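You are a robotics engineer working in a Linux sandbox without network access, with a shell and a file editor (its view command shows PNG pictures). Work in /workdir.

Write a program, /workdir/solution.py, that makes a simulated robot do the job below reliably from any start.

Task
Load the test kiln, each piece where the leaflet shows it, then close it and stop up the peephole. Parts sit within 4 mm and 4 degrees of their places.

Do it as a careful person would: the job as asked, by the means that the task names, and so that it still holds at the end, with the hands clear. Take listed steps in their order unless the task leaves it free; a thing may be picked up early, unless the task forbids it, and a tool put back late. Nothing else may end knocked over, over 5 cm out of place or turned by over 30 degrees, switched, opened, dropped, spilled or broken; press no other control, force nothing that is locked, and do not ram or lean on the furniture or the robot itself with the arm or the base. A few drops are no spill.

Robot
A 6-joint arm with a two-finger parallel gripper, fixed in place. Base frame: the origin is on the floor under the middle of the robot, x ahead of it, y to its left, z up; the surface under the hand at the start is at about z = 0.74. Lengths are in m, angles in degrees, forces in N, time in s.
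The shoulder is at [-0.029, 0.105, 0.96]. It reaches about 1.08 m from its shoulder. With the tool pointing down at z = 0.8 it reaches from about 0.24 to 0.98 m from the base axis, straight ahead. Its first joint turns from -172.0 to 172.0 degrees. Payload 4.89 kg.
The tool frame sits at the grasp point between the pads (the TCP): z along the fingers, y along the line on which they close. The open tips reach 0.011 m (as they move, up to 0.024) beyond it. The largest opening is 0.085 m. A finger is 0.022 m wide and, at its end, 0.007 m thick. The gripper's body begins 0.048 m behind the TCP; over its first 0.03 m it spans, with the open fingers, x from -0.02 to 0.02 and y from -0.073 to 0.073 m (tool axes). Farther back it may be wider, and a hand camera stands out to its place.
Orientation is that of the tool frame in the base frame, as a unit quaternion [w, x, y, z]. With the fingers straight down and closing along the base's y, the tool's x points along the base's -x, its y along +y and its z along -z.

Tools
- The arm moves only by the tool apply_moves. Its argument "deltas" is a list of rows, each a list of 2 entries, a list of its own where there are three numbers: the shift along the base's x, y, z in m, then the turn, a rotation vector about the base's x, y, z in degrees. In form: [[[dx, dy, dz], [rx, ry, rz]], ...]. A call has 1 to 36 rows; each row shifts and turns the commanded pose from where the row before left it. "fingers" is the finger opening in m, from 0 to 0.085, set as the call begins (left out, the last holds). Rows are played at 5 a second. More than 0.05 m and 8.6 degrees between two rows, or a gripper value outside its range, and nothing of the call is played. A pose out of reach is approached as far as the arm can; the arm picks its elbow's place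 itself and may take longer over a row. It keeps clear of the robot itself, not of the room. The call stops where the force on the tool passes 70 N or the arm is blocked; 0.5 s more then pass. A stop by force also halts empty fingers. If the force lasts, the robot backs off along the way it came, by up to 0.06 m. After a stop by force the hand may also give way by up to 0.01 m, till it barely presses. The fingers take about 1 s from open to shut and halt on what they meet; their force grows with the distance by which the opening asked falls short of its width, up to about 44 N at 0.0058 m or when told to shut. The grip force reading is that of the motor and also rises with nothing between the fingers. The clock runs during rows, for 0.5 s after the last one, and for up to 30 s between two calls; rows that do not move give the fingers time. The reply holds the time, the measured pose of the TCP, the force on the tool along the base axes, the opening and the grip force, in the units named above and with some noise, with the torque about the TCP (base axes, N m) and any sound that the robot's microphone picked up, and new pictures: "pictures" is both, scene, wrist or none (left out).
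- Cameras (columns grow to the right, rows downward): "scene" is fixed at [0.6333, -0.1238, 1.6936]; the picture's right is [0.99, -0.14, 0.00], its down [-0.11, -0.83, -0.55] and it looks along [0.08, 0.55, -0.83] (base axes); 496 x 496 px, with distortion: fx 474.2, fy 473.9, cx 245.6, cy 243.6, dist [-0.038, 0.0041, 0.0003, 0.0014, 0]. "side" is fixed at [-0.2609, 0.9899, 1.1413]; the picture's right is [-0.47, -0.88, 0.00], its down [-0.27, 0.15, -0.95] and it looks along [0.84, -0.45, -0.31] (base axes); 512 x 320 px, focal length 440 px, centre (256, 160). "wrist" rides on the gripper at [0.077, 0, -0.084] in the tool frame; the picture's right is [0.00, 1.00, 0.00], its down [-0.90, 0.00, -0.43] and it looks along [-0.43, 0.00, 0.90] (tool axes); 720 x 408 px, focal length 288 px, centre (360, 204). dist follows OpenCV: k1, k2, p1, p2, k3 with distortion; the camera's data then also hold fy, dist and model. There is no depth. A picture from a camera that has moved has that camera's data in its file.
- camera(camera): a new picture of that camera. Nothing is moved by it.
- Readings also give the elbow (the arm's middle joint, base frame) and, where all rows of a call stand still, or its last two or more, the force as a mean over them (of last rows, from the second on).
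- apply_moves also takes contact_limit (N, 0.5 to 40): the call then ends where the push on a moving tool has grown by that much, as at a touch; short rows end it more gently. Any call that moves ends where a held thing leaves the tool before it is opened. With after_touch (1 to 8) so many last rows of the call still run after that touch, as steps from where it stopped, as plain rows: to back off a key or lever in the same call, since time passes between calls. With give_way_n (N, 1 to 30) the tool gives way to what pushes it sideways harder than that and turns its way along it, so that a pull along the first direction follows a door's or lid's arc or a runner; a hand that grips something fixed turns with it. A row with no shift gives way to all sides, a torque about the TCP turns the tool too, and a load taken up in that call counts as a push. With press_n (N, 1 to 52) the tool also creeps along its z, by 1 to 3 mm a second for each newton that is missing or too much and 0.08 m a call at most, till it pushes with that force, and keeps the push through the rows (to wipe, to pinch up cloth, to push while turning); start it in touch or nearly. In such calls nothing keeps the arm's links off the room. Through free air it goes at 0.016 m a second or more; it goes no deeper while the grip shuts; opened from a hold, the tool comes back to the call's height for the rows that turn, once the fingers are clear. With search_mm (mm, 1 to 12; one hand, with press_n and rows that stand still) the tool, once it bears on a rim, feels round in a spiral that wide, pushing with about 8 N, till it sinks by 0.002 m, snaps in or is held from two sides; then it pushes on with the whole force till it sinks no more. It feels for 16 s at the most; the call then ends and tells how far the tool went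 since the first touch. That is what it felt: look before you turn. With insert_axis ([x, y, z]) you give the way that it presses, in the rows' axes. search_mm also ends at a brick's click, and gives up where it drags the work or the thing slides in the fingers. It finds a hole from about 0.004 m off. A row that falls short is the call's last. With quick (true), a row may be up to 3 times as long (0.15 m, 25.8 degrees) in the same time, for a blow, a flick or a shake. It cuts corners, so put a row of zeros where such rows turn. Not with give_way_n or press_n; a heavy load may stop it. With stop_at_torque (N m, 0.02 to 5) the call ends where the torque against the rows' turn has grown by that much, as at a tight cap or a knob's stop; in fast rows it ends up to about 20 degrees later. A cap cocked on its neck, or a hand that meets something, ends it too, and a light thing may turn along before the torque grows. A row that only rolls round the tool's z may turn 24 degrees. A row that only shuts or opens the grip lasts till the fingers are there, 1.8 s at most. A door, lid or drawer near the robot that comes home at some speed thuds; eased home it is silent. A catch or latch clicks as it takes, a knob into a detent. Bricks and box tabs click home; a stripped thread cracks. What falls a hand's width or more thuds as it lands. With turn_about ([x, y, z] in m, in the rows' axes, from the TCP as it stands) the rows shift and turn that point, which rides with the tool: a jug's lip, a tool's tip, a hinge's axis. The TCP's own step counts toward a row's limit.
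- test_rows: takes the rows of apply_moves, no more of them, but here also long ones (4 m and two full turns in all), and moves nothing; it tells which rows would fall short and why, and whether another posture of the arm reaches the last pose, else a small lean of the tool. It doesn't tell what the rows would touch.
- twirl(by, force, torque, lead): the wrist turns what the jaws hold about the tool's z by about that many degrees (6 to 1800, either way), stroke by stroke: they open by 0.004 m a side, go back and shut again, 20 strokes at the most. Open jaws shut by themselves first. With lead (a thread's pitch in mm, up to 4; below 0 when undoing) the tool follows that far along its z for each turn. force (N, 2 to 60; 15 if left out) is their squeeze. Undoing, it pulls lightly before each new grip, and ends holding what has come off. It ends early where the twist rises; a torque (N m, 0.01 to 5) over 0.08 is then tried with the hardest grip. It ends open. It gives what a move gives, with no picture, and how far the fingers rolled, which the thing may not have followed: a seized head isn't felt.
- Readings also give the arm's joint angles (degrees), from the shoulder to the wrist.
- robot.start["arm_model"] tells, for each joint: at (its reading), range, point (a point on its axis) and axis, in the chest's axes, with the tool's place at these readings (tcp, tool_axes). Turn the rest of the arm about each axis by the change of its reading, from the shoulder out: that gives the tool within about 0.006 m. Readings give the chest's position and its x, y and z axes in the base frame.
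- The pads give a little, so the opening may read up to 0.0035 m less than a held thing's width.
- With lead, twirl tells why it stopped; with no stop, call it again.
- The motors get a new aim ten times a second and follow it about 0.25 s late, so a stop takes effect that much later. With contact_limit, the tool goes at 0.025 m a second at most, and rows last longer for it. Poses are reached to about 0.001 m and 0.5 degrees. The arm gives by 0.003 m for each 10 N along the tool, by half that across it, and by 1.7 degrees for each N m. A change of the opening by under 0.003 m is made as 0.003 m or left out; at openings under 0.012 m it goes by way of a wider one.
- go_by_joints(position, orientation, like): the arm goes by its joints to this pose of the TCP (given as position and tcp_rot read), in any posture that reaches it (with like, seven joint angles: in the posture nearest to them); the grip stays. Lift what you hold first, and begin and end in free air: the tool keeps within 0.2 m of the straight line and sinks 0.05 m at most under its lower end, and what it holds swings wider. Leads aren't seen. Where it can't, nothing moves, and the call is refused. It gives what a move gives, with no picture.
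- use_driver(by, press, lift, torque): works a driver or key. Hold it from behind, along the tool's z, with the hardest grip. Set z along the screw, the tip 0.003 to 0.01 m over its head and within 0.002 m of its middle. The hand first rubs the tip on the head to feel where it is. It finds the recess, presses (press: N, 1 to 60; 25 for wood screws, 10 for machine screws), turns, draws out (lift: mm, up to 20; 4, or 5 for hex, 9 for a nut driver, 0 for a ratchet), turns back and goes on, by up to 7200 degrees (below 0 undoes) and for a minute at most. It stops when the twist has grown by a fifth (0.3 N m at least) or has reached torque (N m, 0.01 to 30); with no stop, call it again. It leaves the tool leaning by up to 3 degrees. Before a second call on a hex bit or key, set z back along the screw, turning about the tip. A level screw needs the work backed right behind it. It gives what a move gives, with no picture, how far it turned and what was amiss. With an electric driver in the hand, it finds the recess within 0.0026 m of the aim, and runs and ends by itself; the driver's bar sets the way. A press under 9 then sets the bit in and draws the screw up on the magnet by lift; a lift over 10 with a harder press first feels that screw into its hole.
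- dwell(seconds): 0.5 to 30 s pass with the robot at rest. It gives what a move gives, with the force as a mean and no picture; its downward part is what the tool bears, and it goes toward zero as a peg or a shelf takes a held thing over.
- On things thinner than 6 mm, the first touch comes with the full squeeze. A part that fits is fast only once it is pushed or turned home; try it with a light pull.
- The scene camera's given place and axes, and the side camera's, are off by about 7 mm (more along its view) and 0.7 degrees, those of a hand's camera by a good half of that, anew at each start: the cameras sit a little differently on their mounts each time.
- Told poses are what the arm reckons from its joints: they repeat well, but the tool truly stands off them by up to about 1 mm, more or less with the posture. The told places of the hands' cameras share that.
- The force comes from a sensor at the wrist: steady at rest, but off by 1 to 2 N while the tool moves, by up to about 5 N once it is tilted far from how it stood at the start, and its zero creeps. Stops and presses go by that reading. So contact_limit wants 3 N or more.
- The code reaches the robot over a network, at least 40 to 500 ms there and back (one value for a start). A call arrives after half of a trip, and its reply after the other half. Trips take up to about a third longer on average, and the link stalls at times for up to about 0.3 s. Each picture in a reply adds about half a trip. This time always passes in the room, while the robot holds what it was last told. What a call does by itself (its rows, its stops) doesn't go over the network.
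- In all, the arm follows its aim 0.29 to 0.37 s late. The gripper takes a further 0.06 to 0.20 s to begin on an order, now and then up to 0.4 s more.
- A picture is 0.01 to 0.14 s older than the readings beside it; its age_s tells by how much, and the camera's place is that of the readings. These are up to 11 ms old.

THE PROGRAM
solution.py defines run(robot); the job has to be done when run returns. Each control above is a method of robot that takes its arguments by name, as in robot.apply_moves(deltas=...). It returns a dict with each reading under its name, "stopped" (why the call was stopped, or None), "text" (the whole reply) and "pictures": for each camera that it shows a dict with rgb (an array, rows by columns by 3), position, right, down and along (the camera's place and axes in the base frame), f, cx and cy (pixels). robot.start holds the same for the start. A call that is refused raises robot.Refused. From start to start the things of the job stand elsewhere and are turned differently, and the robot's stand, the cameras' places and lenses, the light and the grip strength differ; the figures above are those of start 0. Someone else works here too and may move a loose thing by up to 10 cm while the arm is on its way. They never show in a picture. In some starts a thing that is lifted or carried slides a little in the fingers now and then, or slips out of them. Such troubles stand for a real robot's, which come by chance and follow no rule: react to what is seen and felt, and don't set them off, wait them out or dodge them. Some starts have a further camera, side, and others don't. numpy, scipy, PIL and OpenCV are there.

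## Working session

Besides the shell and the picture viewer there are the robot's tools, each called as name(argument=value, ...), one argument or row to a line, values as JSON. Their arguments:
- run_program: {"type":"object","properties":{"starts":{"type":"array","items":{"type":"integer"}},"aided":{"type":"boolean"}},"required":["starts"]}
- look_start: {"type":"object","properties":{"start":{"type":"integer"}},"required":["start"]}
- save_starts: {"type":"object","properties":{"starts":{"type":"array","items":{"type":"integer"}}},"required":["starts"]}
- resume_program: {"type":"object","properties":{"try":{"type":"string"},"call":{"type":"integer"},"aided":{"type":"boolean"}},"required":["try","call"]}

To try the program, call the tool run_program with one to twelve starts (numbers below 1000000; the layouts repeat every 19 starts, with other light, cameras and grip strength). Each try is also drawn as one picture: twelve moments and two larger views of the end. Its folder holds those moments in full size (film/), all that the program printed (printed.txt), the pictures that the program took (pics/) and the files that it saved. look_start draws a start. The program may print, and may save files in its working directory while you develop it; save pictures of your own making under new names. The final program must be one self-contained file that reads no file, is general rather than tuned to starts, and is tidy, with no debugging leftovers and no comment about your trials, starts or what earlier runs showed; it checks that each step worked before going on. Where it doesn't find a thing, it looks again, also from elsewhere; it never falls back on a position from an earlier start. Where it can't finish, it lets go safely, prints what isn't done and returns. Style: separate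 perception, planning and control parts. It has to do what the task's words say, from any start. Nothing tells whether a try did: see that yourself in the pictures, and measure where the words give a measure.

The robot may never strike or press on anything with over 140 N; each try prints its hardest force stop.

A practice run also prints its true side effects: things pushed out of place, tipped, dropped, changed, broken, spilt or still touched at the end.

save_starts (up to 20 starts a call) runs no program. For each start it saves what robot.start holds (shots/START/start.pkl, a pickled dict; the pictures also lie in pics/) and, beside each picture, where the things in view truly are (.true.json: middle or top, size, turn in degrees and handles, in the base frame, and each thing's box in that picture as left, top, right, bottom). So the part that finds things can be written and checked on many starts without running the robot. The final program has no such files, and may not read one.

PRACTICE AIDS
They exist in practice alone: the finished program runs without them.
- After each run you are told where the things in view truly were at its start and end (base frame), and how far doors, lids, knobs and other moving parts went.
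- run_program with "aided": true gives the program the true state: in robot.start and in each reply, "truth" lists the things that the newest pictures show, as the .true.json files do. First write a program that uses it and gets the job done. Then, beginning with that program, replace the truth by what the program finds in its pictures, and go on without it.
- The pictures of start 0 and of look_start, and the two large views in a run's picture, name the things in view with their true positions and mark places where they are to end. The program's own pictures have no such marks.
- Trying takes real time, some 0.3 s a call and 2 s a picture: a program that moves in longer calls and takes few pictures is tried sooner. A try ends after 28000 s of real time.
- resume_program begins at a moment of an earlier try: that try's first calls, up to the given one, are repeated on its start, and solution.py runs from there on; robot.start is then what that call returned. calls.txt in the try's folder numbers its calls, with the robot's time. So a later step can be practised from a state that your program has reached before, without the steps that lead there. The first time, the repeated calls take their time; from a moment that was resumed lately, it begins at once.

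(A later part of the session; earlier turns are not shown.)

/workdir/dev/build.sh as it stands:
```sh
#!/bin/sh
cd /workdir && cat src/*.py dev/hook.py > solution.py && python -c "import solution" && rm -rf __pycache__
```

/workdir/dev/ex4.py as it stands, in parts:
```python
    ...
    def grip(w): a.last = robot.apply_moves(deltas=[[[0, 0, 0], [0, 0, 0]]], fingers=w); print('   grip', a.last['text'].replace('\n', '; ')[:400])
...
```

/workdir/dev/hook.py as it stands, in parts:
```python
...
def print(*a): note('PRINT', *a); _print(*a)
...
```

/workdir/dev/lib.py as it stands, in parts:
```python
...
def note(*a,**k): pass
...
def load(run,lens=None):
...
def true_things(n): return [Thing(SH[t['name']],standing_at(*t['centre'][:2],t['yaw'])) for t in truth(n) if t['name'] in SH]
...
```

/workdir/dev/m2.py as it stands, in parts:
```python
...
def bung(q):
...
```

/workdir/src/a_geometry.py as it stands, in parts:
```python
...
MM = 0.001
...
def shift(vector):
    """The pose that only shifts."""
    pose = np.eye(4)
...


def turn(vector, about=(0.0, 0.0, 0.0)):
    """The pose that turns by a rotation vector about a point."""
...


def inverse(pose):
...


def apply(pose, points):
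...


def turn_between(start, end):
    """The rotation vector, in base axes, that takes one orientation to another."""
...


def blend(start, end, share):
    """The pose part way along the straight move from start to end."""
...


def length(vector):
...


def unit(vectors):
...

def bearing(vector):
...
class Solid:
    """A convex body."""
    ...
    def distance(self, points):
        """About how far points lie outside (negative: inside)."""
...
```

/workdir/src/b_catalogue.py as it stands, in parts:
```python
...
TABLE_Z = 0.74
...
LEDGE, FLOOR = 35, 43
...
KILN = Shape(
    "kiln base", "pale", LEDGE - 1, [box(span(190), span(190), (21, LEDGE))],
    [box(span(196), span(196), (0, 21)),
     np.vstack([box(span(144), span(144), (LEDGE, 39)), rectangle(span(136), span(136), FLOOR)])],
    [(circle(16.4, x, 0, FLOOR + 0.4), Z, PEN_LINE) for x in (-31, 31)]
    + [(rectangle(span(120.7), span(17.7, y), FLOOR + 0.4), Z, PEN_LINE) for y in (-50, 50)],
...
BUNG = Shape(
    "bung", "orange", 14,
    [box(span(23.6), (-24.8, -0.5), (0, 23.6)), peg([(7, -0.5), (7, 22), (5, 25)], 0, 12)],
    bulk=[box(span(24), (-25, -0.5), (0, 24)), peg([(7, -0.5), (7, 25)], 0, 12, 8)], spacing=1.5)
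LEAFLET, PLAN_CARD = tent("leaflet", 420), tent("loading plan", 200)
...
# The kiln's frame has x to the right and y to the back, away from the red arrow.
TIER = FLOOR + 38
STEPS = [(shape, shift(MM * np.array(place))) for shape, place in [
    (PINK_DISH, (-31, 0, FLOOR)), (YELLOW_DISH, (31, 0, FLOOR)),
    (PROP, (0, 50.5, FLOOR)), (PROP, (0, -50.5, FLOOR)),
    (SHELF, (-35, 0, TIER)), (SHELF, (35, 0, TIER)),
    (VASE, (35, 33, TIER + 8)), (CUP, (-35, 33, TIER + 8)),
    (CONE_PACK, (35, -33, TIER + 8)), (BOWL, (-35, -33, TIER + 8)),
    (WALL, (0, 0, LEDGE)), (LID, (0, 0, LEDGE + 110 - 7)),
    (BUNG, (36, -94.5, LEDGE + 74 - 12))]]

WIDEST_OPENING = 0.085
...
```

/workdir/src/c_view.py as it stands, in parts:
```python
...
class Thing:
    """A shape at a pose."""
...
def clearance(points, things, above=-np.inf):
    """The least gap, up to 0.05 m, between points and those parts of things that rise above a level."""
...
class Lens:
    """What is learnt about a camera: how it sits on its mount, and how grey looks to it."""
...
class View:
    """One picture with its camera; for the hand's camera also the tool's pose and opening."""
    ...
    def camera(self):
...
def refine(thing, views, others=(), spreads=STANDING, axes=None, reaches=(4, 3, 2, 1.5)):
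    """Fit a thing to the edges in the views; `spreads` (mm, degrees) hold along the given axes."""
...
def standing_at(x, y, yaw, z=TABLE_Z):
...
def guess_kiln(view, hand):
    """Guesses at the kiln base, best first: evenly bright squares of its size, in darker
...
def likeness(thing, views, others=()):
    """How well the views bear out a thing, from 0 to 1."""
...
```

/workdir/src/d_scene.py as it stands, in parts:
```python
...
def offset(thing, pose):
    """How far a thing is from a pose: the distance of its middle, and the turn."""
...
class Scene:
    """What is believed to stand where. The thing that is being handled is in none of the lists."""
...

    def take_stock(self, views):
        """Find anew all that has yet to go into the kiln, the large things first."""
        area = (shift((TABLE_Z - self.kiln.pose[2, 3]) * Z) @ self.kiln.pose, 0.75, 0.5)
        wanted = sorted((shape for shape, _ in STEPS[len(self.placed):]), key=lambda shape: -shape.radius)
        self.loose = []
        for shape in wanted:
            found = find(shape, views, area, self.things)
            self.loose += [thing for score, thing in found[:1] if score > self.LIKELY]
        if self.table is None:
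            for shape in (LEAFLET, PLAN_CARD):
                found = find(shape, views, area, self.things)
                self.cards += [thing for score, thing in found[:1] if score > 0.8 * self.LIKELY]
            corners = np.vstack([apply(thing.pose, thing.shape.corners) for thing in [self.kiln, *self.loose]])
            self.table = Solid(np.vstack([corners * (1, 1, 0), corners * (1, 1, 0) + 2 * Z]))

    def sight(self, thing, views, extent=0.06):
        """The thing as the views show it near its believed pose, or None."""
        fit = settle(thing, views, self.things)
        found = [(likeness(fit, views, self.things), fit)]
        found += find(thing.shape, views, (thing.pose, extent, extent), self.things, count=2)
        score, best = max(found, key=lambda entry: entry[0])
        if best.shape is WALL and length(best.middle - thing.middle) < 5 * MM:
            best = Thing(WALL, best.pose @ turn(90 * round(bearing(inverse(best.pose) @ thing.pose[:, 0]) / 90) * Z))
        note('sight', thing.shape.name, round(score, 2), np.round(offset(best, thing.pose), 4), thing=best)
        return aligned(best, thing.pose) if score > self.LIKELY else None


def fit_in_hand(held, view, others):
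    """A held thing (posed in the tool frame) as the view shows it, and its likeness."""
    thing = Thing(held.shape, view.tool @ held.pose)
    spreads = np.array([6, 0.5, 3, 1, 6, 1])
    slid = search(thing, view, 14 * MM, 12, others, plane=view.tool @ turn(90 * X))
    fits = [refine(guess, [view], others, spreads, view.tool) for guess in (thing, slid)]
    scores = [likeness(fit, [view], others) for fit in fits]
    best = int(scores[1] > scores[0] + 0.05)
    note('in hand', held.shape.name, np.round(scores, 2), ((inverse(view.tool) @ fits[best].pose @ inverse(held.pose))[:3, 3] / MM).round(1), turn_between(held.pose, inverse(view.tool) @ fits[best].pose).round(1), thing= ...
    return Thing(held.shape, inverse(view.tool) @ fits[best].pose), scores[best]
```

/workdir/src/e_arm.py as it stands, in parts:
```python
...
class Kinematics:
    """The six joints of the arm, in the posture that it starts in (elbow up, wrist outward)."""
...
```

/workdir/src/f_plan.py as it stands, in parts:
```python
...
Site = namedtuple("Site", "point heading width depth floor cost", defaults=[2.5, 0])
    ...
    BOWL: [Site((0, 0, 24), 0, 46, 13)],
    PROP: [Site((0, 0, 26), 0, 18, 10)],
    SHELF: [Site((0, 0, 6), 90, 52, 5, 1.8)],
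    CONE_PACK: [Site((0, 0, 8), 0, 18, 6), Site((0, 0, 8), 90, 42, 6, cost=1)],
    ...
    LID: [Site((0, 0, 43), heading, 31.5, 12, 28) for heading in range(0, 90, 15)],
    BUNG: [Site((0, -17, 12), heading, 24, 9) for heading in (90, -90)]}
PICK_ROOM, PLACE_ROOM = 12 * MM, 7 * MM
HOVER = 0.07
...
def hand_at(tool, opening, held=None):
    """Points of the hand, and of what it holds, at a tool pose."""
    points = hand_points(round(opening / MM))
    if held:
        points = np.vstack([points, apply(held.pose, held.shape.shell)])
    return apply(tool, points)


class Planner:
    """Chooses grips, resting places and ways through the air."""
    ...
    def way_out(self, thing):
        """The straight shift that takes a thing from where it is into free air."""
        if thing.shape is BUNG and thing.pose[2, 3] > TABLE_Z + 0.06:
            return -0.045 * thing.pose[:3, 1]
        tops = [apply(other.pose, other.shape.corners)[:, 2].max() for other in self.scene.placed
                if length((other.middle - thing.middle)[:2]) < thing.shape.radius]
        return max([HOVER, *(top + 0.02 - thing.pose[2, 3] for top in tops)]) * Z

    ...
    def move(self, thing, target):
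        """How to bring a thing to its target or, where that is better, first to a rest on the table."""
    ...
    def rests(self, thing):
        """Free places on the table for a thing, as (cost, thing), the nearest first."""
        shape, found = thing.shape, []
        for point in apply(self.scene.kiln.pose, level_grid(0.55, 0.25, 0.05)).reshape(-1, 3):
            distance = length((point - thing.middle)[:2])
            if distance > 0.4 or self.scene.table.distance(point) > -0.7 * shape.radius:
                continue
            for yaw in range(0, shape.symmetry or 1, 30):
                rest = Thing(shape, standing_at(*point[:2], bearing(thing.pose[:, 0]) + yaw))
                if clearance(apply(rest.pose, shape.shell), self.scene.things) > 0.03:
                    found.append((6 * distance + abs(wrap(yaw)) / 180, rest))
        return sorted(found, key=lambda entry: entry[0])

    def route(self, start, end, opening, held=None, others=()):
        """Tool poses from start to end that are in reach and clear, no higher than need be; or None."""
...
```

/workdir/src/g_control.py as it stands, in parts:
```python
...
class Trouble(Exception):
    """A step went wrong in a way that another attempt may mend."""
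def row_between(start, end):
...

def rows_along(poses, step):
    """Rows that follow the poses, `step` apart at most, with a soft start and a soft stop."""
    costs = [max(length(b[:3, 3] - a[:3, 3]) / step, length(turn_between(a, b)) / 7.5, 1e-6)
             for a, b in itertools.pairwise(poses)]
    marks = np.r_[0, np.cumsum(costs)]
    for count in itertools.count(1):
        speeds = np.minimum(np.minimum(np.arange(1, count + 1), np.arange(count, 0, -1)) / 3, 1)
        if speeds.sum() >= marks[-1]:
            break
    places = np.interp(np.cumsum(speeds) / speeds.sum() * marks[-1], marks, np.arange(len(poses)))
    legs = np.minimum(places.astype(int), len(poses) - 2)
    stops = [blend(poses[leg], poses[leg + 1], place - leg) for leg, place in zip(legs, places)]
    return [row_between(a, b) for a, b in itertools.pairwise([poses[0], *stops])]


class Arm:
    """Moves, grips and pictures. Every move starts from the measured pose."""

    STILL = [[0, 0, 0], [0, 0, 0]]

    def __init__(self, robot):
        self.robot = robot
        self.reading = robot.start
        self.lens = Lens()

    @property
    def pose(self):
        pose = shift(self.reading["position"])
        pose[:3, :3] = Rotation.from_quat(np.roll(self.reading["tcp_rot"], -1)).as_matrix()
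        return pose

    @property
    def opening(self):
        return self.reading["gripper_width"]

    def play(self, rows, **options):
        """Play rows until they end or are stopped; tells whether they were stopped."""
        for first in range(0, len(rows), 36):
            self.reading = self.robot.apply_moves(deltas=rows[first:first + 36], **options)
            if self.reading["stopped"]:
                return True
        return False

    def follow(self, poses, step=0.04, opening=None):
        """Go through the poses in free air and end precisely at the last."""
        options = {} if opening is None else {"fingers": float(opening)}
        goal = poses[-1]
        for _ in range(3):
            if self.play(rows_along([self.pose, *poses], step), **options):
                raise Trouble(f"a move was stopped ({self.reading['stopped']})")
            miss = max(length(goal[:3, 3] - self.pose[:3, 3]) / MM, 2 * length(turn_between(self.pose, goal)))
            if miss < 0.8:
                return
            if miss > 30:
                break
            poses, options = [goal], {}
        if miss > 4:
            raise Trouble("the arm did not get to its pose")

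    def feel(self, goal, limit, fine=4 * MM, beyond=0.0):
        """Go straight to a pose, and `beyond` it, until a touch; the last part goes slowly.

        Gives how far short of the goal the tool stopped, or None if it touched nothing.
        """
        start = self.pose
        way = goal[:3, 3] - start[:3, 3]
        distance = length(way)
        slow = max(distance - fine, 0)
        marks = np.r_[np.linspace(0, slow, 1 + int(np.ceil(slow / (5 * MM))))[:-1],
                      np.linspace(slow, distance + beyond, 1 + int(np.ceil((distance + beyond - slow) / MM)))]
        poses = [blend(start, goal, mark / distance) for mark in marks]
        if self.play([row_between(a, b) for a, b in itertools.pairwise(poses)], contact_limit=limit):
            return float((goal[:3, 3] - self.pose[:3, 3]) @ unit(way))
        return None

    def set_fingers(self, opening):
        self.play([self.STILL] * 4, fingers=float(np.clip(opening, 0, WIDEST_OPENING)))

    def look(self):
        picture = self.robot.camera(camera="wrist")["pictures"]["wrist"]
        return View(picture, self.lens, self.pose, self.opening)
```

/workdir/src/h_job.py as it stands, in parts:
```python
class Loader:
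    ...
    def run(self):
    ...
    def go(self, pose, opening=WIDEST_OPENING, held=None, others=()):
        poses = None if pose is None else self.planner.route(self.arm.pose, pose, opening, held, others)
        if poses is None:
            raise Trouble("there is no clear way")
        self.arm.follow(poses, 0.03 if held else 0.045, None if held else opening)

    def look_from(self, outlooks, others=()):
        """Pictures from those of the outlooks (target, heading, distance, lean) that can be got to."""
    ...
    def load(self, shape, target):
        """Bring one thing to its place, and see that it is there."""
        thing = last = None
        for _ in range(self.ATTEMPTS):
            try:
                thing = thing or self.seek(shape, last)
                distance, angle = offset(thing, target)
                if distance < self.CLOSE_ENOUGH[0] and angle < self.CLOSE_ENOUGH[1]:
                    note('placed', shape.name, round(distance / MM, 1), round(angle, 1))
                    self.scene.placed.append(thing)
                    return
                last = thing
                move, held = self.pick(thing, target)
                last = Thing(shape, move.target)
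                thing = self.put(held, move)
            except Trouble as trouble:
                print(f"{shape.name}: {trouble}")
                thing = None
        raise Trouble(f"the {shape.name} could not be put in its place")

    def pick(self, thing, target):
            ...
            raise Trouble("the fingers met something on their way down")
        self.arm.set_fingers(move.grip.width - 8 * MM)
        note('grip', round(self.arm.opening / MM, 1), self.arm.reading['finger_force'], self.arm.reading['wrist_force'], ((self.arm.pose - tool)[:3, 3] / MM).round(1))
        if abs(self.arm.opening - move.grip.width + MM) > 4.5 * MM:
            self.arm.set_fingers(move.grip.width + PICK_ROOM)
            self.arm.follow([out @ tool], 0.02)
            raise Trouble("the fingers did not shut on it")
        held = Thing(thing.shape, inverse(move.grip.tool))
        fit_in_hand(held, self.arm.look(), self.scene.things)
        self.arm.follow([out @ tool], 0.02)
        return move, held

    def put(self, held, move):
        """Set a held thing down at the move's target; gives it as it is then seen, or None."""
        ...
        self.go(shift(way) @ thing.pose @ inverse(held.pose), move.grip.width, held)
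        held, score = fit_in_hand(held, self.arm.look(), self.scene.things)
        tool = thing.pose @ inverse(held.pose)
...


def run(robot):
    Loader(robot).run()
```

View /workdir/view/a.png

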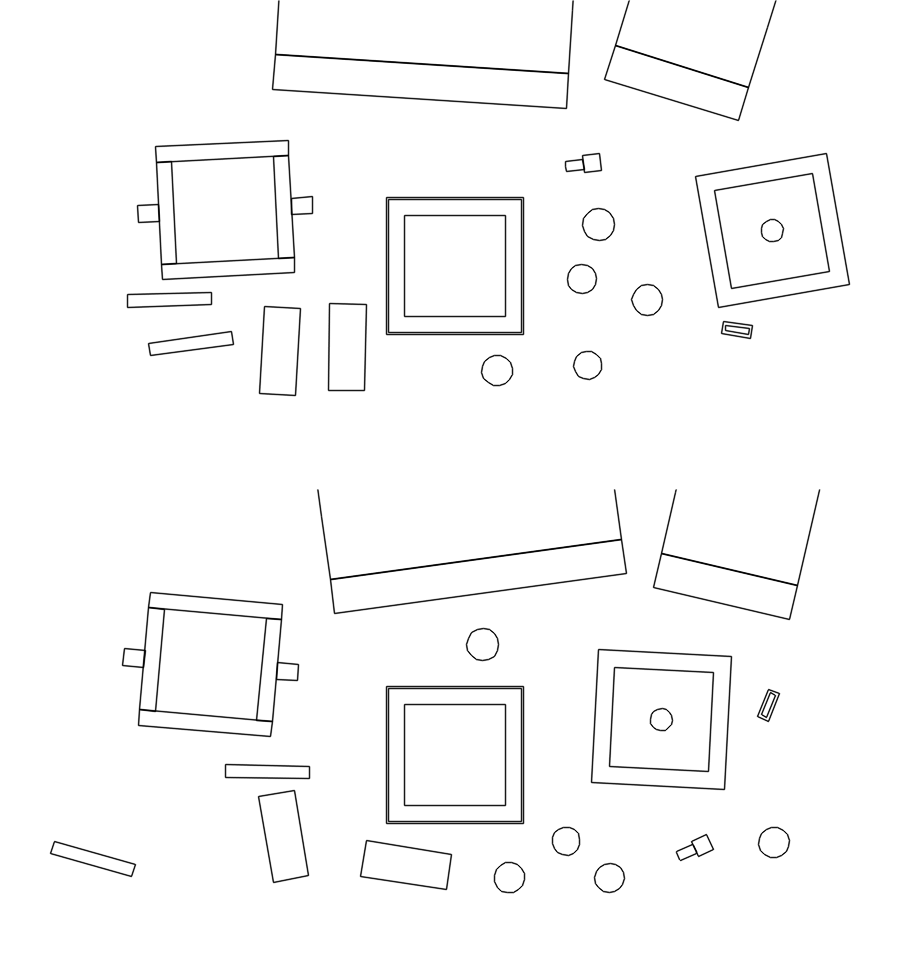

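```bash
cd /workdir && cat > dev/mc.py <<'E'
exec(open('/workdir/dev/lib.py').read())
cal=pickle.load(open('dev/cal.pkl','rb'));rng=np.random.default_rng(int(sys.argv[1]));cnt=0
for n in map(int,sys.argv[2:]):
    s=pickle.load(open(f'shots/{n}/start.pkl','rb'));kin=Kinematics(s)
    if n in cal: k=Thing(KILN,standing_at(*cal[n][0][:2,3],bearing(cal[n][0][:,0])))
    else:
        k=guess_kiln(View(s['pictures']['scene'],Lens()),np.array(s['position']))[0];k=Thing(KILN,standing_at(*k.pose[:2,3],-45))
    sc=Scene(k);sc.loose=true_things(n);c=np.vstack([apply(t.pose,t.shape.corners) for t in sc.things]);sc.table=Solid(np.vstack([c*(1,1,0),c*(1,1,0)+2*Z]))
    sc.cards=[Thing(LEAFLET,k.pose@shift((-.02,.39,0)))]
    P=Planner(kin,sc);out='';t0=time.time()
    for sh,pl in STEPS:
        t0=next(x for x in sc.loose if x.shape is sh);sc.loose.remove(t0);T=k.pose@pl
        for rep in range(5):
            t=t0
            if rep:
                for _ in range(50):
                    t=Thing(sh,turn(rng.uniform(-30,30)*Z*(1),t0.middle)@t0.pose);t.pose=shift(apply(turn(rng.uniform(0,360)*Z),X*rng.uniform(.05,.1)))@t.pose
                    if clearance(apply(t.pose,sh.shell),sc.things)>.012 and all(clearance(apply(o.pose,o.shape.shell),[t])>.012 for o in sc.loose) and sc.table.distance(t.middle)<.02: break
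                else: continue
            cnt+=1;r0=length((t.middle-kin.hub)[:2]);loc=apply(inverse(k.pose),t.middle)[:2].round(2)
            for i in range(4):
                m=P.move(t,T)
                if m is None:
                    out+=f' | {sh.name}{rep} NONE{i} r{r0:.2f} {loc}';break
                held=Thing(sh,inverse(m.grip.tool));e=Thing(sh,m.target)
                r=P.route(shift(P.way_out(t))@m.pick,shift(P.way_out(e))@m.target@m.grip.tool,m.grip.width,held)
                if r is None: out+=f' | {sh.name}{rep} NOROUTE'
                if i>1: out+=f' | {sh.name}{rep} loops'
                t=e
                if offset(t,T)[0]<.001: break
        sc.placed.append(Thing(sh,T))
    print(n,out,flush=True)
print(cnt)
E
python - <<'E'
s=open('src/f_plan.py').read()
s=s.replace("PROP: [Site((0, 0, 26), 0, 18, 10)],","PROP: [Site((aside, 0, 26), 0, 18, 10, cost=abs(aside) / 12) for aside in (0, -20, 20, -40, 40, -52, 52)],")
s=s.replace("SHELF: [Site((0, 0, 6), 90, 52, 5, 1.8)],","SHELF: [Site((0, aside, 6), 90, 52, 5, 1.8, abs(aside) / 8) for aside in (0, -20, 20, -40, 40)],")
s=s.replace("BUNG: [Site((0, -17, 12), heading, 24, 9) for heading in (90, -90)]}","BUNG: [Site((0, -17, 12), heading, 24, 9) for heading in (90, -90)]\n    + [Site((0, 0, 12), heading, 50, 9, cost=2) for heading in (0, 180)]}")
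open('src/f_plan.py','w').write(s)
E
export OMP_NUM_THREADS=1 OPENBLAS_NUM_THREADS=1; python dev/mc.py 1 0 1 2 3 4 5 6 7 8 > /tmp/o1 & python dev/mc.py 2 9 10 11 12 13 14 15 16 17 18 > /tmp/o2; wait; cat /tmp/o1 /tmp/o2
```

```text
0 
1  | prop1 NONE0 r0.85 [-0.35 -0.05] | bung4 NONE0 r0.96 [0.13 0.15]
2  | wall section2 NONE0 r1.10 [-0.38  0.24]
3  | wall section2 NONE0 r1.10 [-0.37  0.22] | wall section4 NONE0 r1.09 [-0.47  0.17]
4 
5 
6 
7 
8  | wall section4 NONE0 r1.09 [-0.42  0.2 ]
585
9 
10 
11 
12 
13 
14 
15  | prop1 NONE0 r1.00 [-0.43  0.14]
16  | cone pack2 NONE0 r0.91 [ 0.37 -0.11] | wall section2 NONE0 r1.07 [-0.53  0.18] | wall section3 NONE0 r1.06 [-0.41  0.2 ] | lid2 NOROUTE | lid3 NOROUTE
17 
18  | prop1 NONE0 r0.83 [-0.38 -0.04]
650
```

```bash
cd /workdir && python - <<'E'
s=open('src/b_catalogue.py').read()
s=s.replace("TIER = FLOOR + 38\n","PROP_TOP, SHELF_TOP = FLOOR + 38, FLOOR + 46.7\n").replace("TIER + 8","SHELF_TOP").replace("TIER","PROP_TOP")
s=s.replace("(BUNG, (36, -94.5, LEDGE + 74 - 12))","(BUNG, (36, -95, LEDGE + 74 - 12))")
open('src/b_catalogue.py','w').write(s)

s=open('src/g_control.py').read()
a=s.index('class Arm:')
s=s[:a]+'''class Arm:
    """Moves, grips and pictures. `aim` is the pose that the motors have been told."""

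    STILL = [[0, 0, 0], [0, 0, 0]]

    def __init__(self, robot):
        self.robot = robot
        self.reading = robot.start
        self.aim = self.pose
        self.lens = Lens()

    @property
    def pose(self):
        pose = shift(self.reading["position"])
        pose[:3, :3] = Rotation.from_quat(np.roll(self.reading["tcp_rot"], -1)).as_matrix()
        return pose

    @property
    def opening(self):
        return self.reading["gripper_width"]

    def is_at(self, pose, distance, angle):
        return length(pose[:3, 3] - self.pose[:3, 3]) < distance and length(turn_between(self.pose, pose)) < angle

    def play(self, poses, **options):
        """Go through poses, a row each, until the last or a stop; tells whether there was a stop."""
        rows = [row_between(a, b) for a, b in itertools.pairwise([self.aim, *poses])]
        for first in range(0, len(rows), 36):
            self.reading = self.robot.apply_moves(deltas=rows[first:first + 36], **options)
            if self.reading["stopped"]:
                self.aim = self.pose
                return True
        # The aim is drawn toward the reading, which takes out sag and drift but not every jitter.
        self.aim = blend(poses[-1], self.pose, 0.3 if self.is_at(poses[-1], 1.2 * MM, 0.8) else 1)
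        return False

    def follow(self, poses, step=0.04, **options):
        """Go through the poses in free air and end precisely at the last."""
        for _ in range(3):
            if self.play(paced([self.aim, *poses], step), **options):
                raise Trouble(f"a move was {self.reading['stopped']}")
            if self.is_at(poses[-1], 1.2 * MM, 0.8) or not self.is_at(poses[-1], 0.03, 10):
                break
            poses = poses[-1:]
        if not self.is_at(poses[-1], 4 * MM, 2):
            raise Trouble("the arm did not get to its pose")

    def feel(self, goal, limit, beyond=0.0):
        """Go straight to a pose, and `beyond` it, until a touch; the last millimetres go slowly.

        Gives how far short of the goal the tool stopped, or None if it touched nothing.
        """
        way = goal[:3, 3] - self.aim[:3, 3]
        distance = length(way)
        slow = max(distance - 4 * MM, 0)
        marks = np.r_[np.linspace(0, slow, 1 + int(np.ceil(slow / (5 * MM))))[:-1],
                      np.linspace(slow, distance + beyond, 1 + int(np.ceil((distance + beyond - slow) / MM)))]
        if self.play([blend(self.aim, goal, mark / distance) for mark in marks[1:]], contact_limit=limit):
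            return float((goal[:3, 3] - self.pose[:3, 3]) @ unit(way))
        return None

    def set_fingers(self, opening):
        self.reading = self.robot.apply_moves(deltas=[self.STILL] * 4, fingers=float(opening))

    def look(self):
        picture = self.robot.camera(camera="wrist")["pictures"]["wrist"]
        return View(picture, self.lens, self.pose, self.opening)
'''
s=s.replace('''def rows_along(poses, step):
    """Rows that follow the poses, `step` apart at most, with a soft start and a soft stop."""''','''def paced(poses, step):
    """Poses along this way, `step` apart at most, with a soft start and a soft stop."""''')
s=s.replace('''    stops = [blend(poses[leg], poses[leg + 1], place - leg) for leg, place in zip(legs, places)]
    return [row_between(a, b) for a, b in itertools.pairwise([poses[0], *stops])]
''','''    return [blend(poses[leg], poses[leg + 1], place - leg) for leg, place in zip(legs, places)]
''')
open('src/g_control.py','w').write(s)

s=open('src/d_scene.py').read()
s=s.replace('''    def take_stock(''','''    @property
    def level(self):
        return self.kiln.pose[2, 3]

    def take_stock(''')
s=s.replace("area = (shift((TABLE_Z - self.kiln.pose[2, 3]) * Z) @ self.kiln.pose, 0.75, 0.5)","area = (self.kiln.pose, 0.75, 0.5)")
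s=s.replace('''def fit_in_hand(''','''    def sight_bung(self, bung, views):
        """The bung as the views show it in the peephole, or None."""
        fit = refine(bung, views, self.things, np.array([3, 6, 2, 5, 2, 3]), reaches=(8, 6, 4, 3, 2, 1.5))
        note('sight bung', round(likeness(fit, views, self.things), 2), (apply(inverse(bung.pose), fit.middle) / MM - (0, 0, 12)).round(1), (turn_between(bung.pose, fit.pose) @ bung.pose[:3, :3]).round(1), thing=fit)
        return fit if likeness(fit, views, self.things) > self.LIKELY else None


def fit_in_hand(''').replace("else None\n\n\n    def sight_bung","else None\n\n    def sight_bung")
s=s.replace("spreads = np.array([6, 0.5, 3, 1, 6, 1])","spreads = np.array([6, 1, 4, 1, 8, 1])")
open('src/d_scene.py','w').write(s)

s=open('src/f_plan.py').read()
s=s.replace("TABLE_Z","self.scene.level").replace("standing_at(*point[:2], bearing(thing.pose[:, 0]) + yaw))","standing_at(*point[:2], bearing(thing.pose[:, 0]) + yaw, point[2]))")
open('src/f_plan.py','w').write(s)

s=open('src/h_job.py').read()
s=s.replace("TABLE_Z","self.scene.level")
s=s.replace("self.arm.follow(poses, 0.03 if held else 0.045, None if held else opening)","""if held:
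            self.arm.follow(poses, 0.03)
        else:
            self.arm.follow(poses, 0.045, fingers=opening)""")
s=s.replace("self.planner.route(self.arm.pose,","self.planner.route(self.arm.aim,")
s=s.replace("if distance < self.CLOSE_ENOUGH[0] and angle < self.CLOSE_ENOUGH[1]:","if distance < self.CLOSE_ENOUGH[0] + MM * (shape is BUNG) and angle < self.CLOSE_ENOUGH[1] + 3 * (shape is BUNG):")
s=s.replace('''        fit_in_hand(held, self.arm.look(), self.scene.things)
''','''        self.first = fit_in_hand(held, self.arm.look(), self.scene.things)[0]
''')
a=s.index("        held, score = fit_in_hand");b=s.index("def run(robot)")
s=s[:a]+'''        nominal = held
        for _ in range(3):
            fit, score = fit_in_hand(self.first, self.arm.look(), self.scene.things)
            if score < 0.35 or self.arm.opening < move.grip.width - 6 * MM:
                self.arm.set_fingers(WIDEST_OPENING)
                raise Trouble("it is not in the fingers")
            distance, angle = offset(fit, self.first.pose)
            if distance > 1.2 * MM or angle > 2.5:
                held = Thing(held.shape, fit.pose @ inverse(self.first.pose) @ nominal.pose)
                note('slid', round(distance / MM, 1), round(angle, 1))
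            tool = thing.pose @ inverse(held.pose)
            self.arm.follow([shift(way) @ tool])
            short = self.arm.feel(tool, 7 if held.shape is BUNG else 5, beyond=4 * MM)
            note('touch', short and round(short / MM, 1), self.arm.reading['wrist_force'], round(self.arm.opening / MM, 1))
            if short is None or short < 3.5 * MM:
                break
            self.arm.follow([shift(way) @ tool], 0.02)
        self.arm.set_fingers(move.grip.width + PLACE_ROOM)
        self.arm.follow([shift(way) @ tool], 0.02)
        if way[2] == 0:
            views = self.look_from([(thing.middle, bearing(thing.pose[:, 1]) + veer, 0.2, 15) for veer in (-55, 55)], [thing])
            return self.scene.sight_bung(thing, views)
        self.arm.set_fingers(WIDEST_OPENING)
        return self.scene.sight(thing, [self.arm.look()])


'''+s[b:]
s=s.replace("if thing.shape is BUNG and thing.pose","if thing.shape is BUNG and thing.pose")
open('src/h_job.py','w').write(s)
s=open('src/f_plan.py').read()
s=s.replace("return -0.045 * thing.pose[:3, 1]","return -0.045 * unit(thing.pose[:3, 1] * (1, 1, 0))")
open('src/f_plan.py','w').write(s)
E
dev/build.sh
```

```text
(no output)
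```

run_program(
  starts=[0,1,2,3,4,6,7,8],
)

```text
start 0: the program ran to its end; ended at 577 s after 277 calls; force stops 0; side effects: none; picture: runs/010_start0/film.png
truly, at the start (base frame, m): kiln prop middle [0.279, 0.694, 0.759], turned -51.0 degrees; kiln shelf middle [0.428, 0.6, 0.744], turned -33.0 degrees; kiln prop middle [0.294, 0.756, 0.759], turned -37.0 degrees; kiln shelf middle [0.559, 0.717, 0.744], turned -69.0 degrees; pink unfired dish middle [0.462, 0.508, 0.751], turned 83.0 degrees; yellow unfired dish middle [0.915, 0.125, 0.751], turned -119.0 degrees; blue unfired cup middle [0.666, 0.334, 0.759], turned 7.0 degrees; green unfired vase middle [0.6, 0.371, 0.761], turned -79.0 degrees; purple unfired bowl middle [0.796, 0.455, 0.754], turned 132.0 degrees; witness cone pack middle [0.755, 0.244, 0.758], turned 66.0 degrees; kiln wall section middle [0.459, 0.925, 0.795], turned 78.0 degrees; kiln lid middle [0.937, 0.351, 0.766], turned 155.0 degrees; peephole bung middle [0.836, 0.231, 0.752], turned 45.0 degrees
truly, at the end (base frame, m): kiln prop middle [0.607, 0.523, 0.802], turned 135.0 degrees; kiln shelf middle [0.661, 0.528, 0.825], turned -47.0 degrees; kiln prop middle [0.677, 0.592, 0.802], turned 136.0 degrees; kiln shelf middle [0.611, 0.577, 0.825], turned -46.0 degrees; pink unfired dish middle [0.622, 0.581, 0.794], turned 112.0 degrees; yellow unfired dish middle [0.666, 0.537, 0.794], turned -137.0 degrees; blue unfired cup middle [0.637, 0.602, 0.849], turned -12.0 degrees; green unfired vase middle [0.687, 0.553, 0.851], turned -57.0 degrees; purple unfired bowl middle [0.59, 0.557, 0.844], turned 130.0 degrees; witness cone pack middle [0.639, 0.508, 0.848], turned 135.0 degrees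; kiln wall section middle [0.631, 0.547, 0.834], turned -44.0 degrees; kiln lid middle [0.937, 0.351, 0.766], turned 155.0 degrees; peephole bung middle [0.836, 0.231, 0.752], turned 45.0 degrees; test kiln leaflet middle [0.83, 0.756, 0.873], turned -49.0 degrees
wall section: it is not in the fingers
wall section: it is nowhere to be seen
wall section: it is nowhere to be seen
wall section: it is nowhere to be seen
wall section: it is nowhere to be seen
wall section: it is nowhere to be seen
"solution.py", line 1353, in run
    Loader(robot).run()
    ~~~~~~~~~~~~~~~~~^^
  File "solution.py", line 1200, in run
    self.load(shape, self.scene.kiln.pose @ place)
    ~~~~~~~~~^^^^^^^^^^^^^^^^^^^^^^^^^^^^^^^^^^^^^
  File "solution.py", line 1286, in load
    raise Trouble(f"the {shape.name} could not be put in its place")
<run_path>.Trouble: the wall section could not be put in its place

start 1: the program ran to its end; ended at 591 s after 260 calls; force stops 0; side effects: none; picture: runs/010_start1/film.png
truly, at the start (base frame, m): kiln prop middle [0.284, 0.848, 0.759], turned -43.0 degrees; kiln shelf middle [0.344, 0.685, 0.744], turned -48.0 degrees; kiln prop middle [0.261, 0.782, 0.759], turned 143.0 degrees; kiln shelf middle [0.416, 0.621, 0.744], turned -46.0 degrees; pink unfired dish middle [0.544, 0.446, 0.751], turned -59.0 degrees; yellow unfired dish middle [0.767, 0.366, 0.751], turned 135.0 degrees; blue unfired cup middle [0.641, 0.36, 0.759], turned 73.0 degrees; green unfired vase middle [0.722, 0.453, 0.761], turned 24.0 degrees; purple unfired bowl middle [0.794, 0.491, 0.754], turned -21.0 degrees; witness cone pack middle [0.828, 0.245, 0.758], turned -54.0 degrees; kiln wall section middle [0.431, 0.883, 0.795], turned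 -42.0 degrees; kiln lid middle [0.963, 0.31, 0.766], turned 55.0 degrees; peephole bung middle [0.839, 0.568, 0.752], turned 53.0 degrees
truly, at the end (base frame, m): kiln prop middle [0.644, 0.629, 0.802], turned -45.0 degrees; kiln shelf middle [0.632, 0.57, 0.825], turned -45.0 degrees; kiln prop middle [0.573, 0.559, 0.802], turned -45.0 degrees; kiln shelf middle [0.583, 0.619, 0.825], turned -45.0 degrees; pink unfired dish middle [0.585, 0.617, 0.794], turned -59.0 degrees; yellow unfired dish middle [0.63, 0.572, 0.794], turned 130.0 degrees; blue unfired cup middle [0.607, 0.642, 0.849], turned 45.0 degrees; green unfired vase middle [0.656, 0.593, 0.851], turned 38.0 degrees; purple unfired bowl middle [0.559, 0.596, 0.844], turned -54.0 degrees; witness cone pack middle [0.609, 0.547, 0.848], turned -45.0 degrees; kiln wall section middle [0.609, 0.594, 0.83], turned -45.0 degrees; kiln lid middle [0.609, 0.595, 0.904], turned 45.0 degrees; peephole bung middle [0.565, 0.501, 0.848], turned -45.0 degrees
pink dish: the fingers did not shut on it

start 2: the program ran to its end; ended at 515 s after 225 calls; force stops 0; side effects: none; picture: runs/010_start2/film.png
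truly, at the start (base frame, m): kiln prop middle [0.23, 0.721, 0.759], turned -30.0 degrees; kiln shelf middle [0.386, 0.714, 0.744], turned -32.0 degrees; kiln prop middle [0.312, 0.805, 0.759], turned 127.0 degrees; kiln shelf middle [0.444, 0.616, 0.744], turned -19.0 degrees; pink unfired dish middle [0.549, 0.44, 0.751], turned -22.0 degrees; yellow unfired dish middle [0.761, 0.4, 0.751], turned -86.0 degrees; blue unfired cup middle [0.614, 0.374, 0.759], turned -101.0 degrees; green unfired vase middle [0.783, 0.213, 0.761], turned -120.0 degrees; purple unfired bowl middle [0.842, 0.48, 0.754], turned -67.0 degrees; witness cone pack middle [0.946, 0.159, 0.758], turned 60.0 degrees; kiln wall section middle [0.521, 0.93, 0.795], turned -37.0 degrees; kiln lid middle [0.963, 0.356, 0.766], turned -48.0 degrees; peephole bung middle [0.849, 0.137, 0.752], turned 22.0 degrees
truly, at the end (base frame, m): kiln prop middle [0.679, 0.595, 0.802], turned 135.0 degrees; kiln shelf middle [0.669, 0.533, 0.825], turned -45.0 degrees; kiln prop middle [0.608, 0.523, 0.802], turned -45.0 degrees; kiln shelf middle [0.62, 0.583, 0.825], turned -45.0 degrees; pink unfired dish middle [0.621, 0.58, 0.794], turned -15.0 degrees; yellow unfired dish middle [0.666, 0.537, 0.794], turned -132.0 degrees; blue unfired cup middle [0.642, 0.606, 0.849], turned -176.0 degrees; green unfired vase middle [0.692, 0.557, 0.851], turned -60.0 degrees; purple unfired bowl middle [0.596, 0.56, 0.844], turned -83.0 degrees; witness cone pack middle [0.645, 0.51, 0.848], turned 135.0 degrees; kiln wall section middle [0.644, 0.559, 0.83], turned -45.0 degrees; kiln lid middle [0.644, 0.558, 0.904], turned -45.0 degrees; peephole bung middle [0.602, 0.465, 0.848], turned -45.0 degrees

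start 3: the program ran to its end; ended at 721 s after 338 calls; force stops 0; side effects: kiln bung on the floor; picture: runs/010_start3/film.png
truly, at the start (base frame, m): kiln prop middle [0.247, 0.756, 0.759], turned 121.0 degrees; kiln shelf middle [0.365, 0.702, 0.744], turned -53.0 degrees; kiln prop middle [0.278, 0.861, 0.759], turned 125.0 degrees; kiln shelf middle [0.431, 0.617, 0.744], turned -17.0 degrees; pink unfired dish middle [0.521, 0.42, 0.751], turned 78.0 degrees; yellow unfired dish middle [0.591, 0.346, 0.751], turned -9.0 degrees; blue unfired cup middle [0.684, 0.305, 0.759], turned 160.0 degrees; green unfired vase middle [0.779, 0.499, 0.761], turned 84.0 degrees; purple unfired bowl middle [0.654, 0.413, 0.754], turned 135.0 degrees; witness cone pack middle [0.861, 0.142, 0.758], turned -23.0 degrees; kiln wall section middle [0.435, 0.973, 0.795], turned 90.0 degrees; kiln lid middle [0.901, 0.368, 0.766], turned -45.0 degrees; peephole bung middle [0.813, 0.267, 0.752], turned -142.0 degrees
truly, at the end (base frame, m): kiln prop middle [0.572, 0.557, 0.802], turned -45.0 degrees; kiln shelf middle [0.633, 0.57, 0.825], turned -45.0 degrees; kiln prop middle [0.644, 0.63, 0.802], turned -45.0 degrees; kiln shelf middle [0.584, 0.619, 0.825], turned -45.0 degrees; pink unfired dish middle [0.586, 0.617, 0.794], turned 120.0 degrees; yellow unfired dish middle [0.63, 0.573, 0.794], turned -58.0 degrees; blue unfired cup middle [0.608, 0.643, 0.849], turned 117.0 degrees; green unfired vase middle [0.656, 0.593, 0.851], turned 105.0 degrees; purple unfired bowl middle [0.561, 0.596, 0.844], turned 160.0 degrees; witness cone pack middle [0.61, 0.546, 0.848], turned -45.0 degrees; kiln wall section middle [0.608, 0.595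, 0.83], turned -45.0 degrees; kiln lid middle [0.608, 0.594, 0.904], turned -45.0 degrees; peephole bung middle [0.697, 0.437, 0.012], turned -88.0 degrees
bung: it is not where it was
bung: it is nowhere to be seen
bung: it is not where it was
bung: it is not where it was

  File "solution.py", line 1353, in run
    Loader(robot).run()
    ~~~~~~~~~~~~~~~~~^^
  File "solution.py", line 1200, in run
    self.load(shape, self.scene.kiln.pose @ place)
    ~~~~~~~~~^^^^^^^^^^^^^^^^^^^^^^^^^^^^^^^^^^^^^
  File "solution.py", line 1286, in load
    raise Trouble(f"the {shape.name} could not be put in its place")
<run_path>.Trouble: the bung could not be put in its place

start 4: the program ran to its end; ended at 559 s after 220 calls; force stops 0; side effects: none; picture: runs/010_start4/film.png
truly, at the start (base frame, m): kiln prop middle [0.278, 0.692, 0.759], turned -59.0 degrees; kiln shelf middle [0.42, 0.616, 0.744], turned -41.0 degrees; kiln prop middle [0.362, 0.716, 0.759], turned -37.0 degrees; kiln shelf middle [0.468, 0.515, 0.744], turned 175.0 degrees; pink unfired dish middle [0.554, 0.406, 0.751], turned -164.0 degrees; yellow unfired dish middle [0.609, 0.354, 0.751], turned -77.0 degrees; blue unfired cup middle [0.72, 0.347, 0.759], turned 175.0 degrees; green unfired vase middle [0.83, 0.2, 0.761], turned -52.0 degrees; purple unfired bowl middle [0.793, 0.658, 0.754], turned -15.0 degrees; witness cone pack middle [0.801, 0.136, 0.758], turned 67.0 degrees; kiln wall section middle [0.491, 0.817, 0.795], turned -50.0 degrees; kiln lid middle [1.009, 0.31, 0.766], turned -130.0 degrees; peephole bung middle [0.895, 0.082, 0.752], turned -76.0 degrees
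truly, at the end (base frame, m): kiln prop middle [0.715, 0.559, 0.802], turned 135.0 degrees; kiln shelf middle [0.703, 0.499, 0.825], turned -45.0 degrees; kiln prop middle [0.644, 0.487, 0.802], turned 135.0 degrees; kiln shelf middle [0.653, 0.548, 0.825], turned 135.0 degrees; pink unfired dish middle [0.657, 0.546, 0.794], turned -134.0 degrees; yellow unfired dish middle [0.701, 0.502, 0.794], turned -138.0 degrees; blue unfired cup middle [0.678, 0.571, 0.849], turned 162.0 degrees; green unfired vase middle [0.727, 0.523, 0.851], turned -76.0 degrees; purple unfired bowl middle [0.633, 0.525, 0.844], turned -16.0 degrees; witness cone pack middle [0.681, 0.475, 0.848], turned 135.0 degrees; kiln wall section middle [0.679, 0.524, 0.83], turned -45.0 degrees; kiln lid middle [0.679, 0.524, 0.904], turned -135.0 degrees; peephole bung middle [0.636, 0.431, 0.848], turned -45.0 degrees

start 6: the program ran to its end; ended at 488 s after 222 calls; force stops 0; side effects: none; picture: runs/010_start6/film.png
truly, at the start (base frame, m): kiln prop middle [0.191, 0.754, 0.759], turned -40.0 degrees; kiln shelf middle [0.329, 0.698, 0.744], turned -52.0 degrees; kiln prop middle [0.241, 0.815, 0.759], turned 147.0 degrees; kiln shelf middle [0.403, 0.554, 0.744], turned 63.0 degrees; pink unfired dish middle [0.519, 0.465, 0.751], turned 103.0 degrees; yellow unfired dish middle [0.603, 0.38, 0.751], turned 51.0 degrees; blue unfired cup middle [0.734, 0.395, 0.759], turned 0.0 degrees; green unfired vase middle [0.712, 0.709, 0.761], turned 57.0 degrees; purple unfired bowl middle [0.785, 0.241, 0.754], turned -158.0 degrees; witness cone pack middle [0.783, 0.474, 0.758], turned -168.0 degrees; kiln wall section middle [0.451, 0.855, 0.795],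 turned -39.0 degrees; kiln lid middle [0.948, 0.325, 0.766], turned 45.0 degrees; peephole bung middle [0.643, 0.441, 0.752], turned -45.0 degrees
truly, at the end (base frame, m): kiln prop middle [0.573, 0.559, 0.802], turned 135.0 degrees; kiln shelf middle [0.633, 0.569, 0.825], turned -45.0 degrees; kiln prop middle [0.644, 0.63, 0.802], turned -45.0 degrees; kiln shelf middle [0.583, 0.618, 0.825], turned 135.0 degrees; pink unfired dish middle [0.587, 0.615, 0.794], turned 100.0 degrees; yellow unfired dish middle [0.631, 0.572, 0.794], turned -24.0 degrees; blue unfired cup middle [0.607, 0.641, 0.849], turned -57.0 degrees; green unfired vase middle [0.658, 0.593, 0.851], turned 90.0 degrees; purple unfired bowl middle [0.561, 0.595, 0.844], turned -120.0 degrees; witness cone pack middle [0.611, 0.547, 0.848], turned 135.0 degrees; kiln wall section middle [0.608, 0.594, 0.83], turned -45.0 degrees; kiln lid middle [0.609, 0.594, 0.904], turned 46.0 degrees; peephole bung middle [0.565, 0.5, 0.848], turned -44.0 degrees

start 7: the program ran to its end; ended at 614 s after 287 calls; force stops 0; side effects: none; picture: runs/010_start7/film.png
truly, at the start (base frame, m): kiln prop middle [0.119, 0.641, 0.759], turned -42.0 degrees; kiln shelf middle [0.2, 0.689, 0.744], turned 59.0 degrees; kiln prop middle [0.092, 0.822, 0.759], turned -13.0 degrees; kiln shelf middle [0.306, 0.614, 0.744], turned -57.0 degrees; pink unfired dish middle [0.5, 0.274, 0.751], turned -69.0 degrees; yellow unfired dish middle [0.372, 0.391, 0.751], turned 7.0 degrees; blue unfired cup middle [0.633, 0.17, 0.759], turned 170.0 degrees; green unfired vase middle [0.667, 0.539, 0.761], turned 152.0 degrees; purple unfired bowl middle [0.3, 0.464, 0.754], turned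 -114.0 degrees; witness cone pack middle [0.66, 0.094, 0.758], turned 13.0 degrees; kiln wall section middle [0.309, 0.904, 0.795], turned 145.0 degrees; kiln lid middle [0.733, 0.346, 0.766], turned -60.0 degrees; peephole bung middle [0.85, 0.209, 0.752], turned -83.0 degrees
truly, at the end (base frame, m): kiln prop middle [0.431, 0.489, 0.802], turned 135.0 degrees; kiln shelf middle [0.491, 0.498, 0.825], turned -45.0 degrees; kiln prop middle [0.501, 0.559, 0.802], turned 135.0 degrees; kiln shelf middle [0.442, 0.549, 0.825], turned -45.0 degrees; pink unfired dish middle [0.444, 0.545, 0.794], turned -60.0 degrees; yellow unfired dish middle [0.489, 0.502, 0.794], turned -43.0 degrees; blue unfired cup middle [0.466, 0.572, 0.849], turned 172.0 degrees; green unfired vase middle [0.514, 0.523, 0.851], turned 156.0 degrees; purple unfired bowl middle [0.418, 0.526, 0.844], turned -86.0 degrees; witness cone pack middle [0.467, 0.474, 0.848], turned 135.0 degrees; kiln wall section middle [0.468, 0.524, 0.83], turned -45.0 degrees; kiln lid middle [0.467, 0.524, 0.904], turned -45.0 degrees; peephole bung middle [0.424, 0.431, 0.848], turned -45.0 degrees
pink dish: the fingers did not shut on it
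shelf: a move was stopped in row 6: the held thing left the tool; the commanded pose is now the measured one
lid: it is not where it was
lid: it is not where it was

start 8: the program ran to its end; ended at 583 s after 244 calls; force stops 0; side effects: none; picture: runs/010_start8/film.png
truly, at the start (base frame, m): kiln prop middle [0.254, 0.719, 0.759], turned -20.0 degrees; kiln shelf middle [0.385, 0.689, 0.744], turned -41.0 degrees; kiln prop middle [0.299, 0.835, 0.759], turned -50.0 degrees; kiln shelf middle [0.442, 0.622, 0.744], turned -48.0 degrees; pink unfired dish middle [0.502, 0.465, 0.751], turned 115.0 degrees; yellow unfired dish middle [0.957, 0.128, 0.751], turned -14.0 degrees; blue unfired cup middle [0.726, 0.383, 0.759], turned -87.0 degrees; green unfired vase middle [0.747, 0.227, 0.761], turned 20.0 degrees; purple unfired bowl middle [0.853, 0.517, 0.754], turned -84.0 degrees; witness cone pack middle [0.836, 0.201, 0.758], turned 109.0 degrees; kiln wall section middle [0.466, 0.948, 0.795], turned -160.0 degrees; kiln lid middle [0.936, 0.349, 0.766], turned -54.0 degrees; peephole bung middle [0.694, 0.309, 0.752], turned -106.0 degrees
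truly, at the end (base frame, m): kiln prop middle [0.679, 0.594, 0.802], turned -45.0 degrees; kiln shelf middle [0.669, 0.534, 0.825], turned -45.0 degrees; kiln prop middle [0.608, 0.523, 0.802], turned 134.0 degrees; kiln shelf middle [0.619, 0.583, 0.825], turned -45.0 degrees; pink unfired dish middle [0.622, 0.58, 0.794], turned 98.0 degrees; yellow unfired dish middle [0.666, 0.536, 0.794], turned -18.0 degrees; blue unfired cup middle [0.642, 0.605, 0.849], turned -140.0 degrees; green unfired vase middle [0.692, 0.556, 0.851], turned 66.0 degrees; purple unfired bowl middle [0.596, 0.559, 0.844], turned -98.0 degrees; witness cone pack middle [0.645, 0.51, 0.848], turned 135.0 degrees; kiln wall section middle [0.644, 0.559, 0.83], turned -45.0 degrees; kiln lid middle [0.644, 0.558, 0.904], turned -45.0 degrees; peephole bung middle [0.601, 0.465, 0.848], turned -44.0 degrees
```

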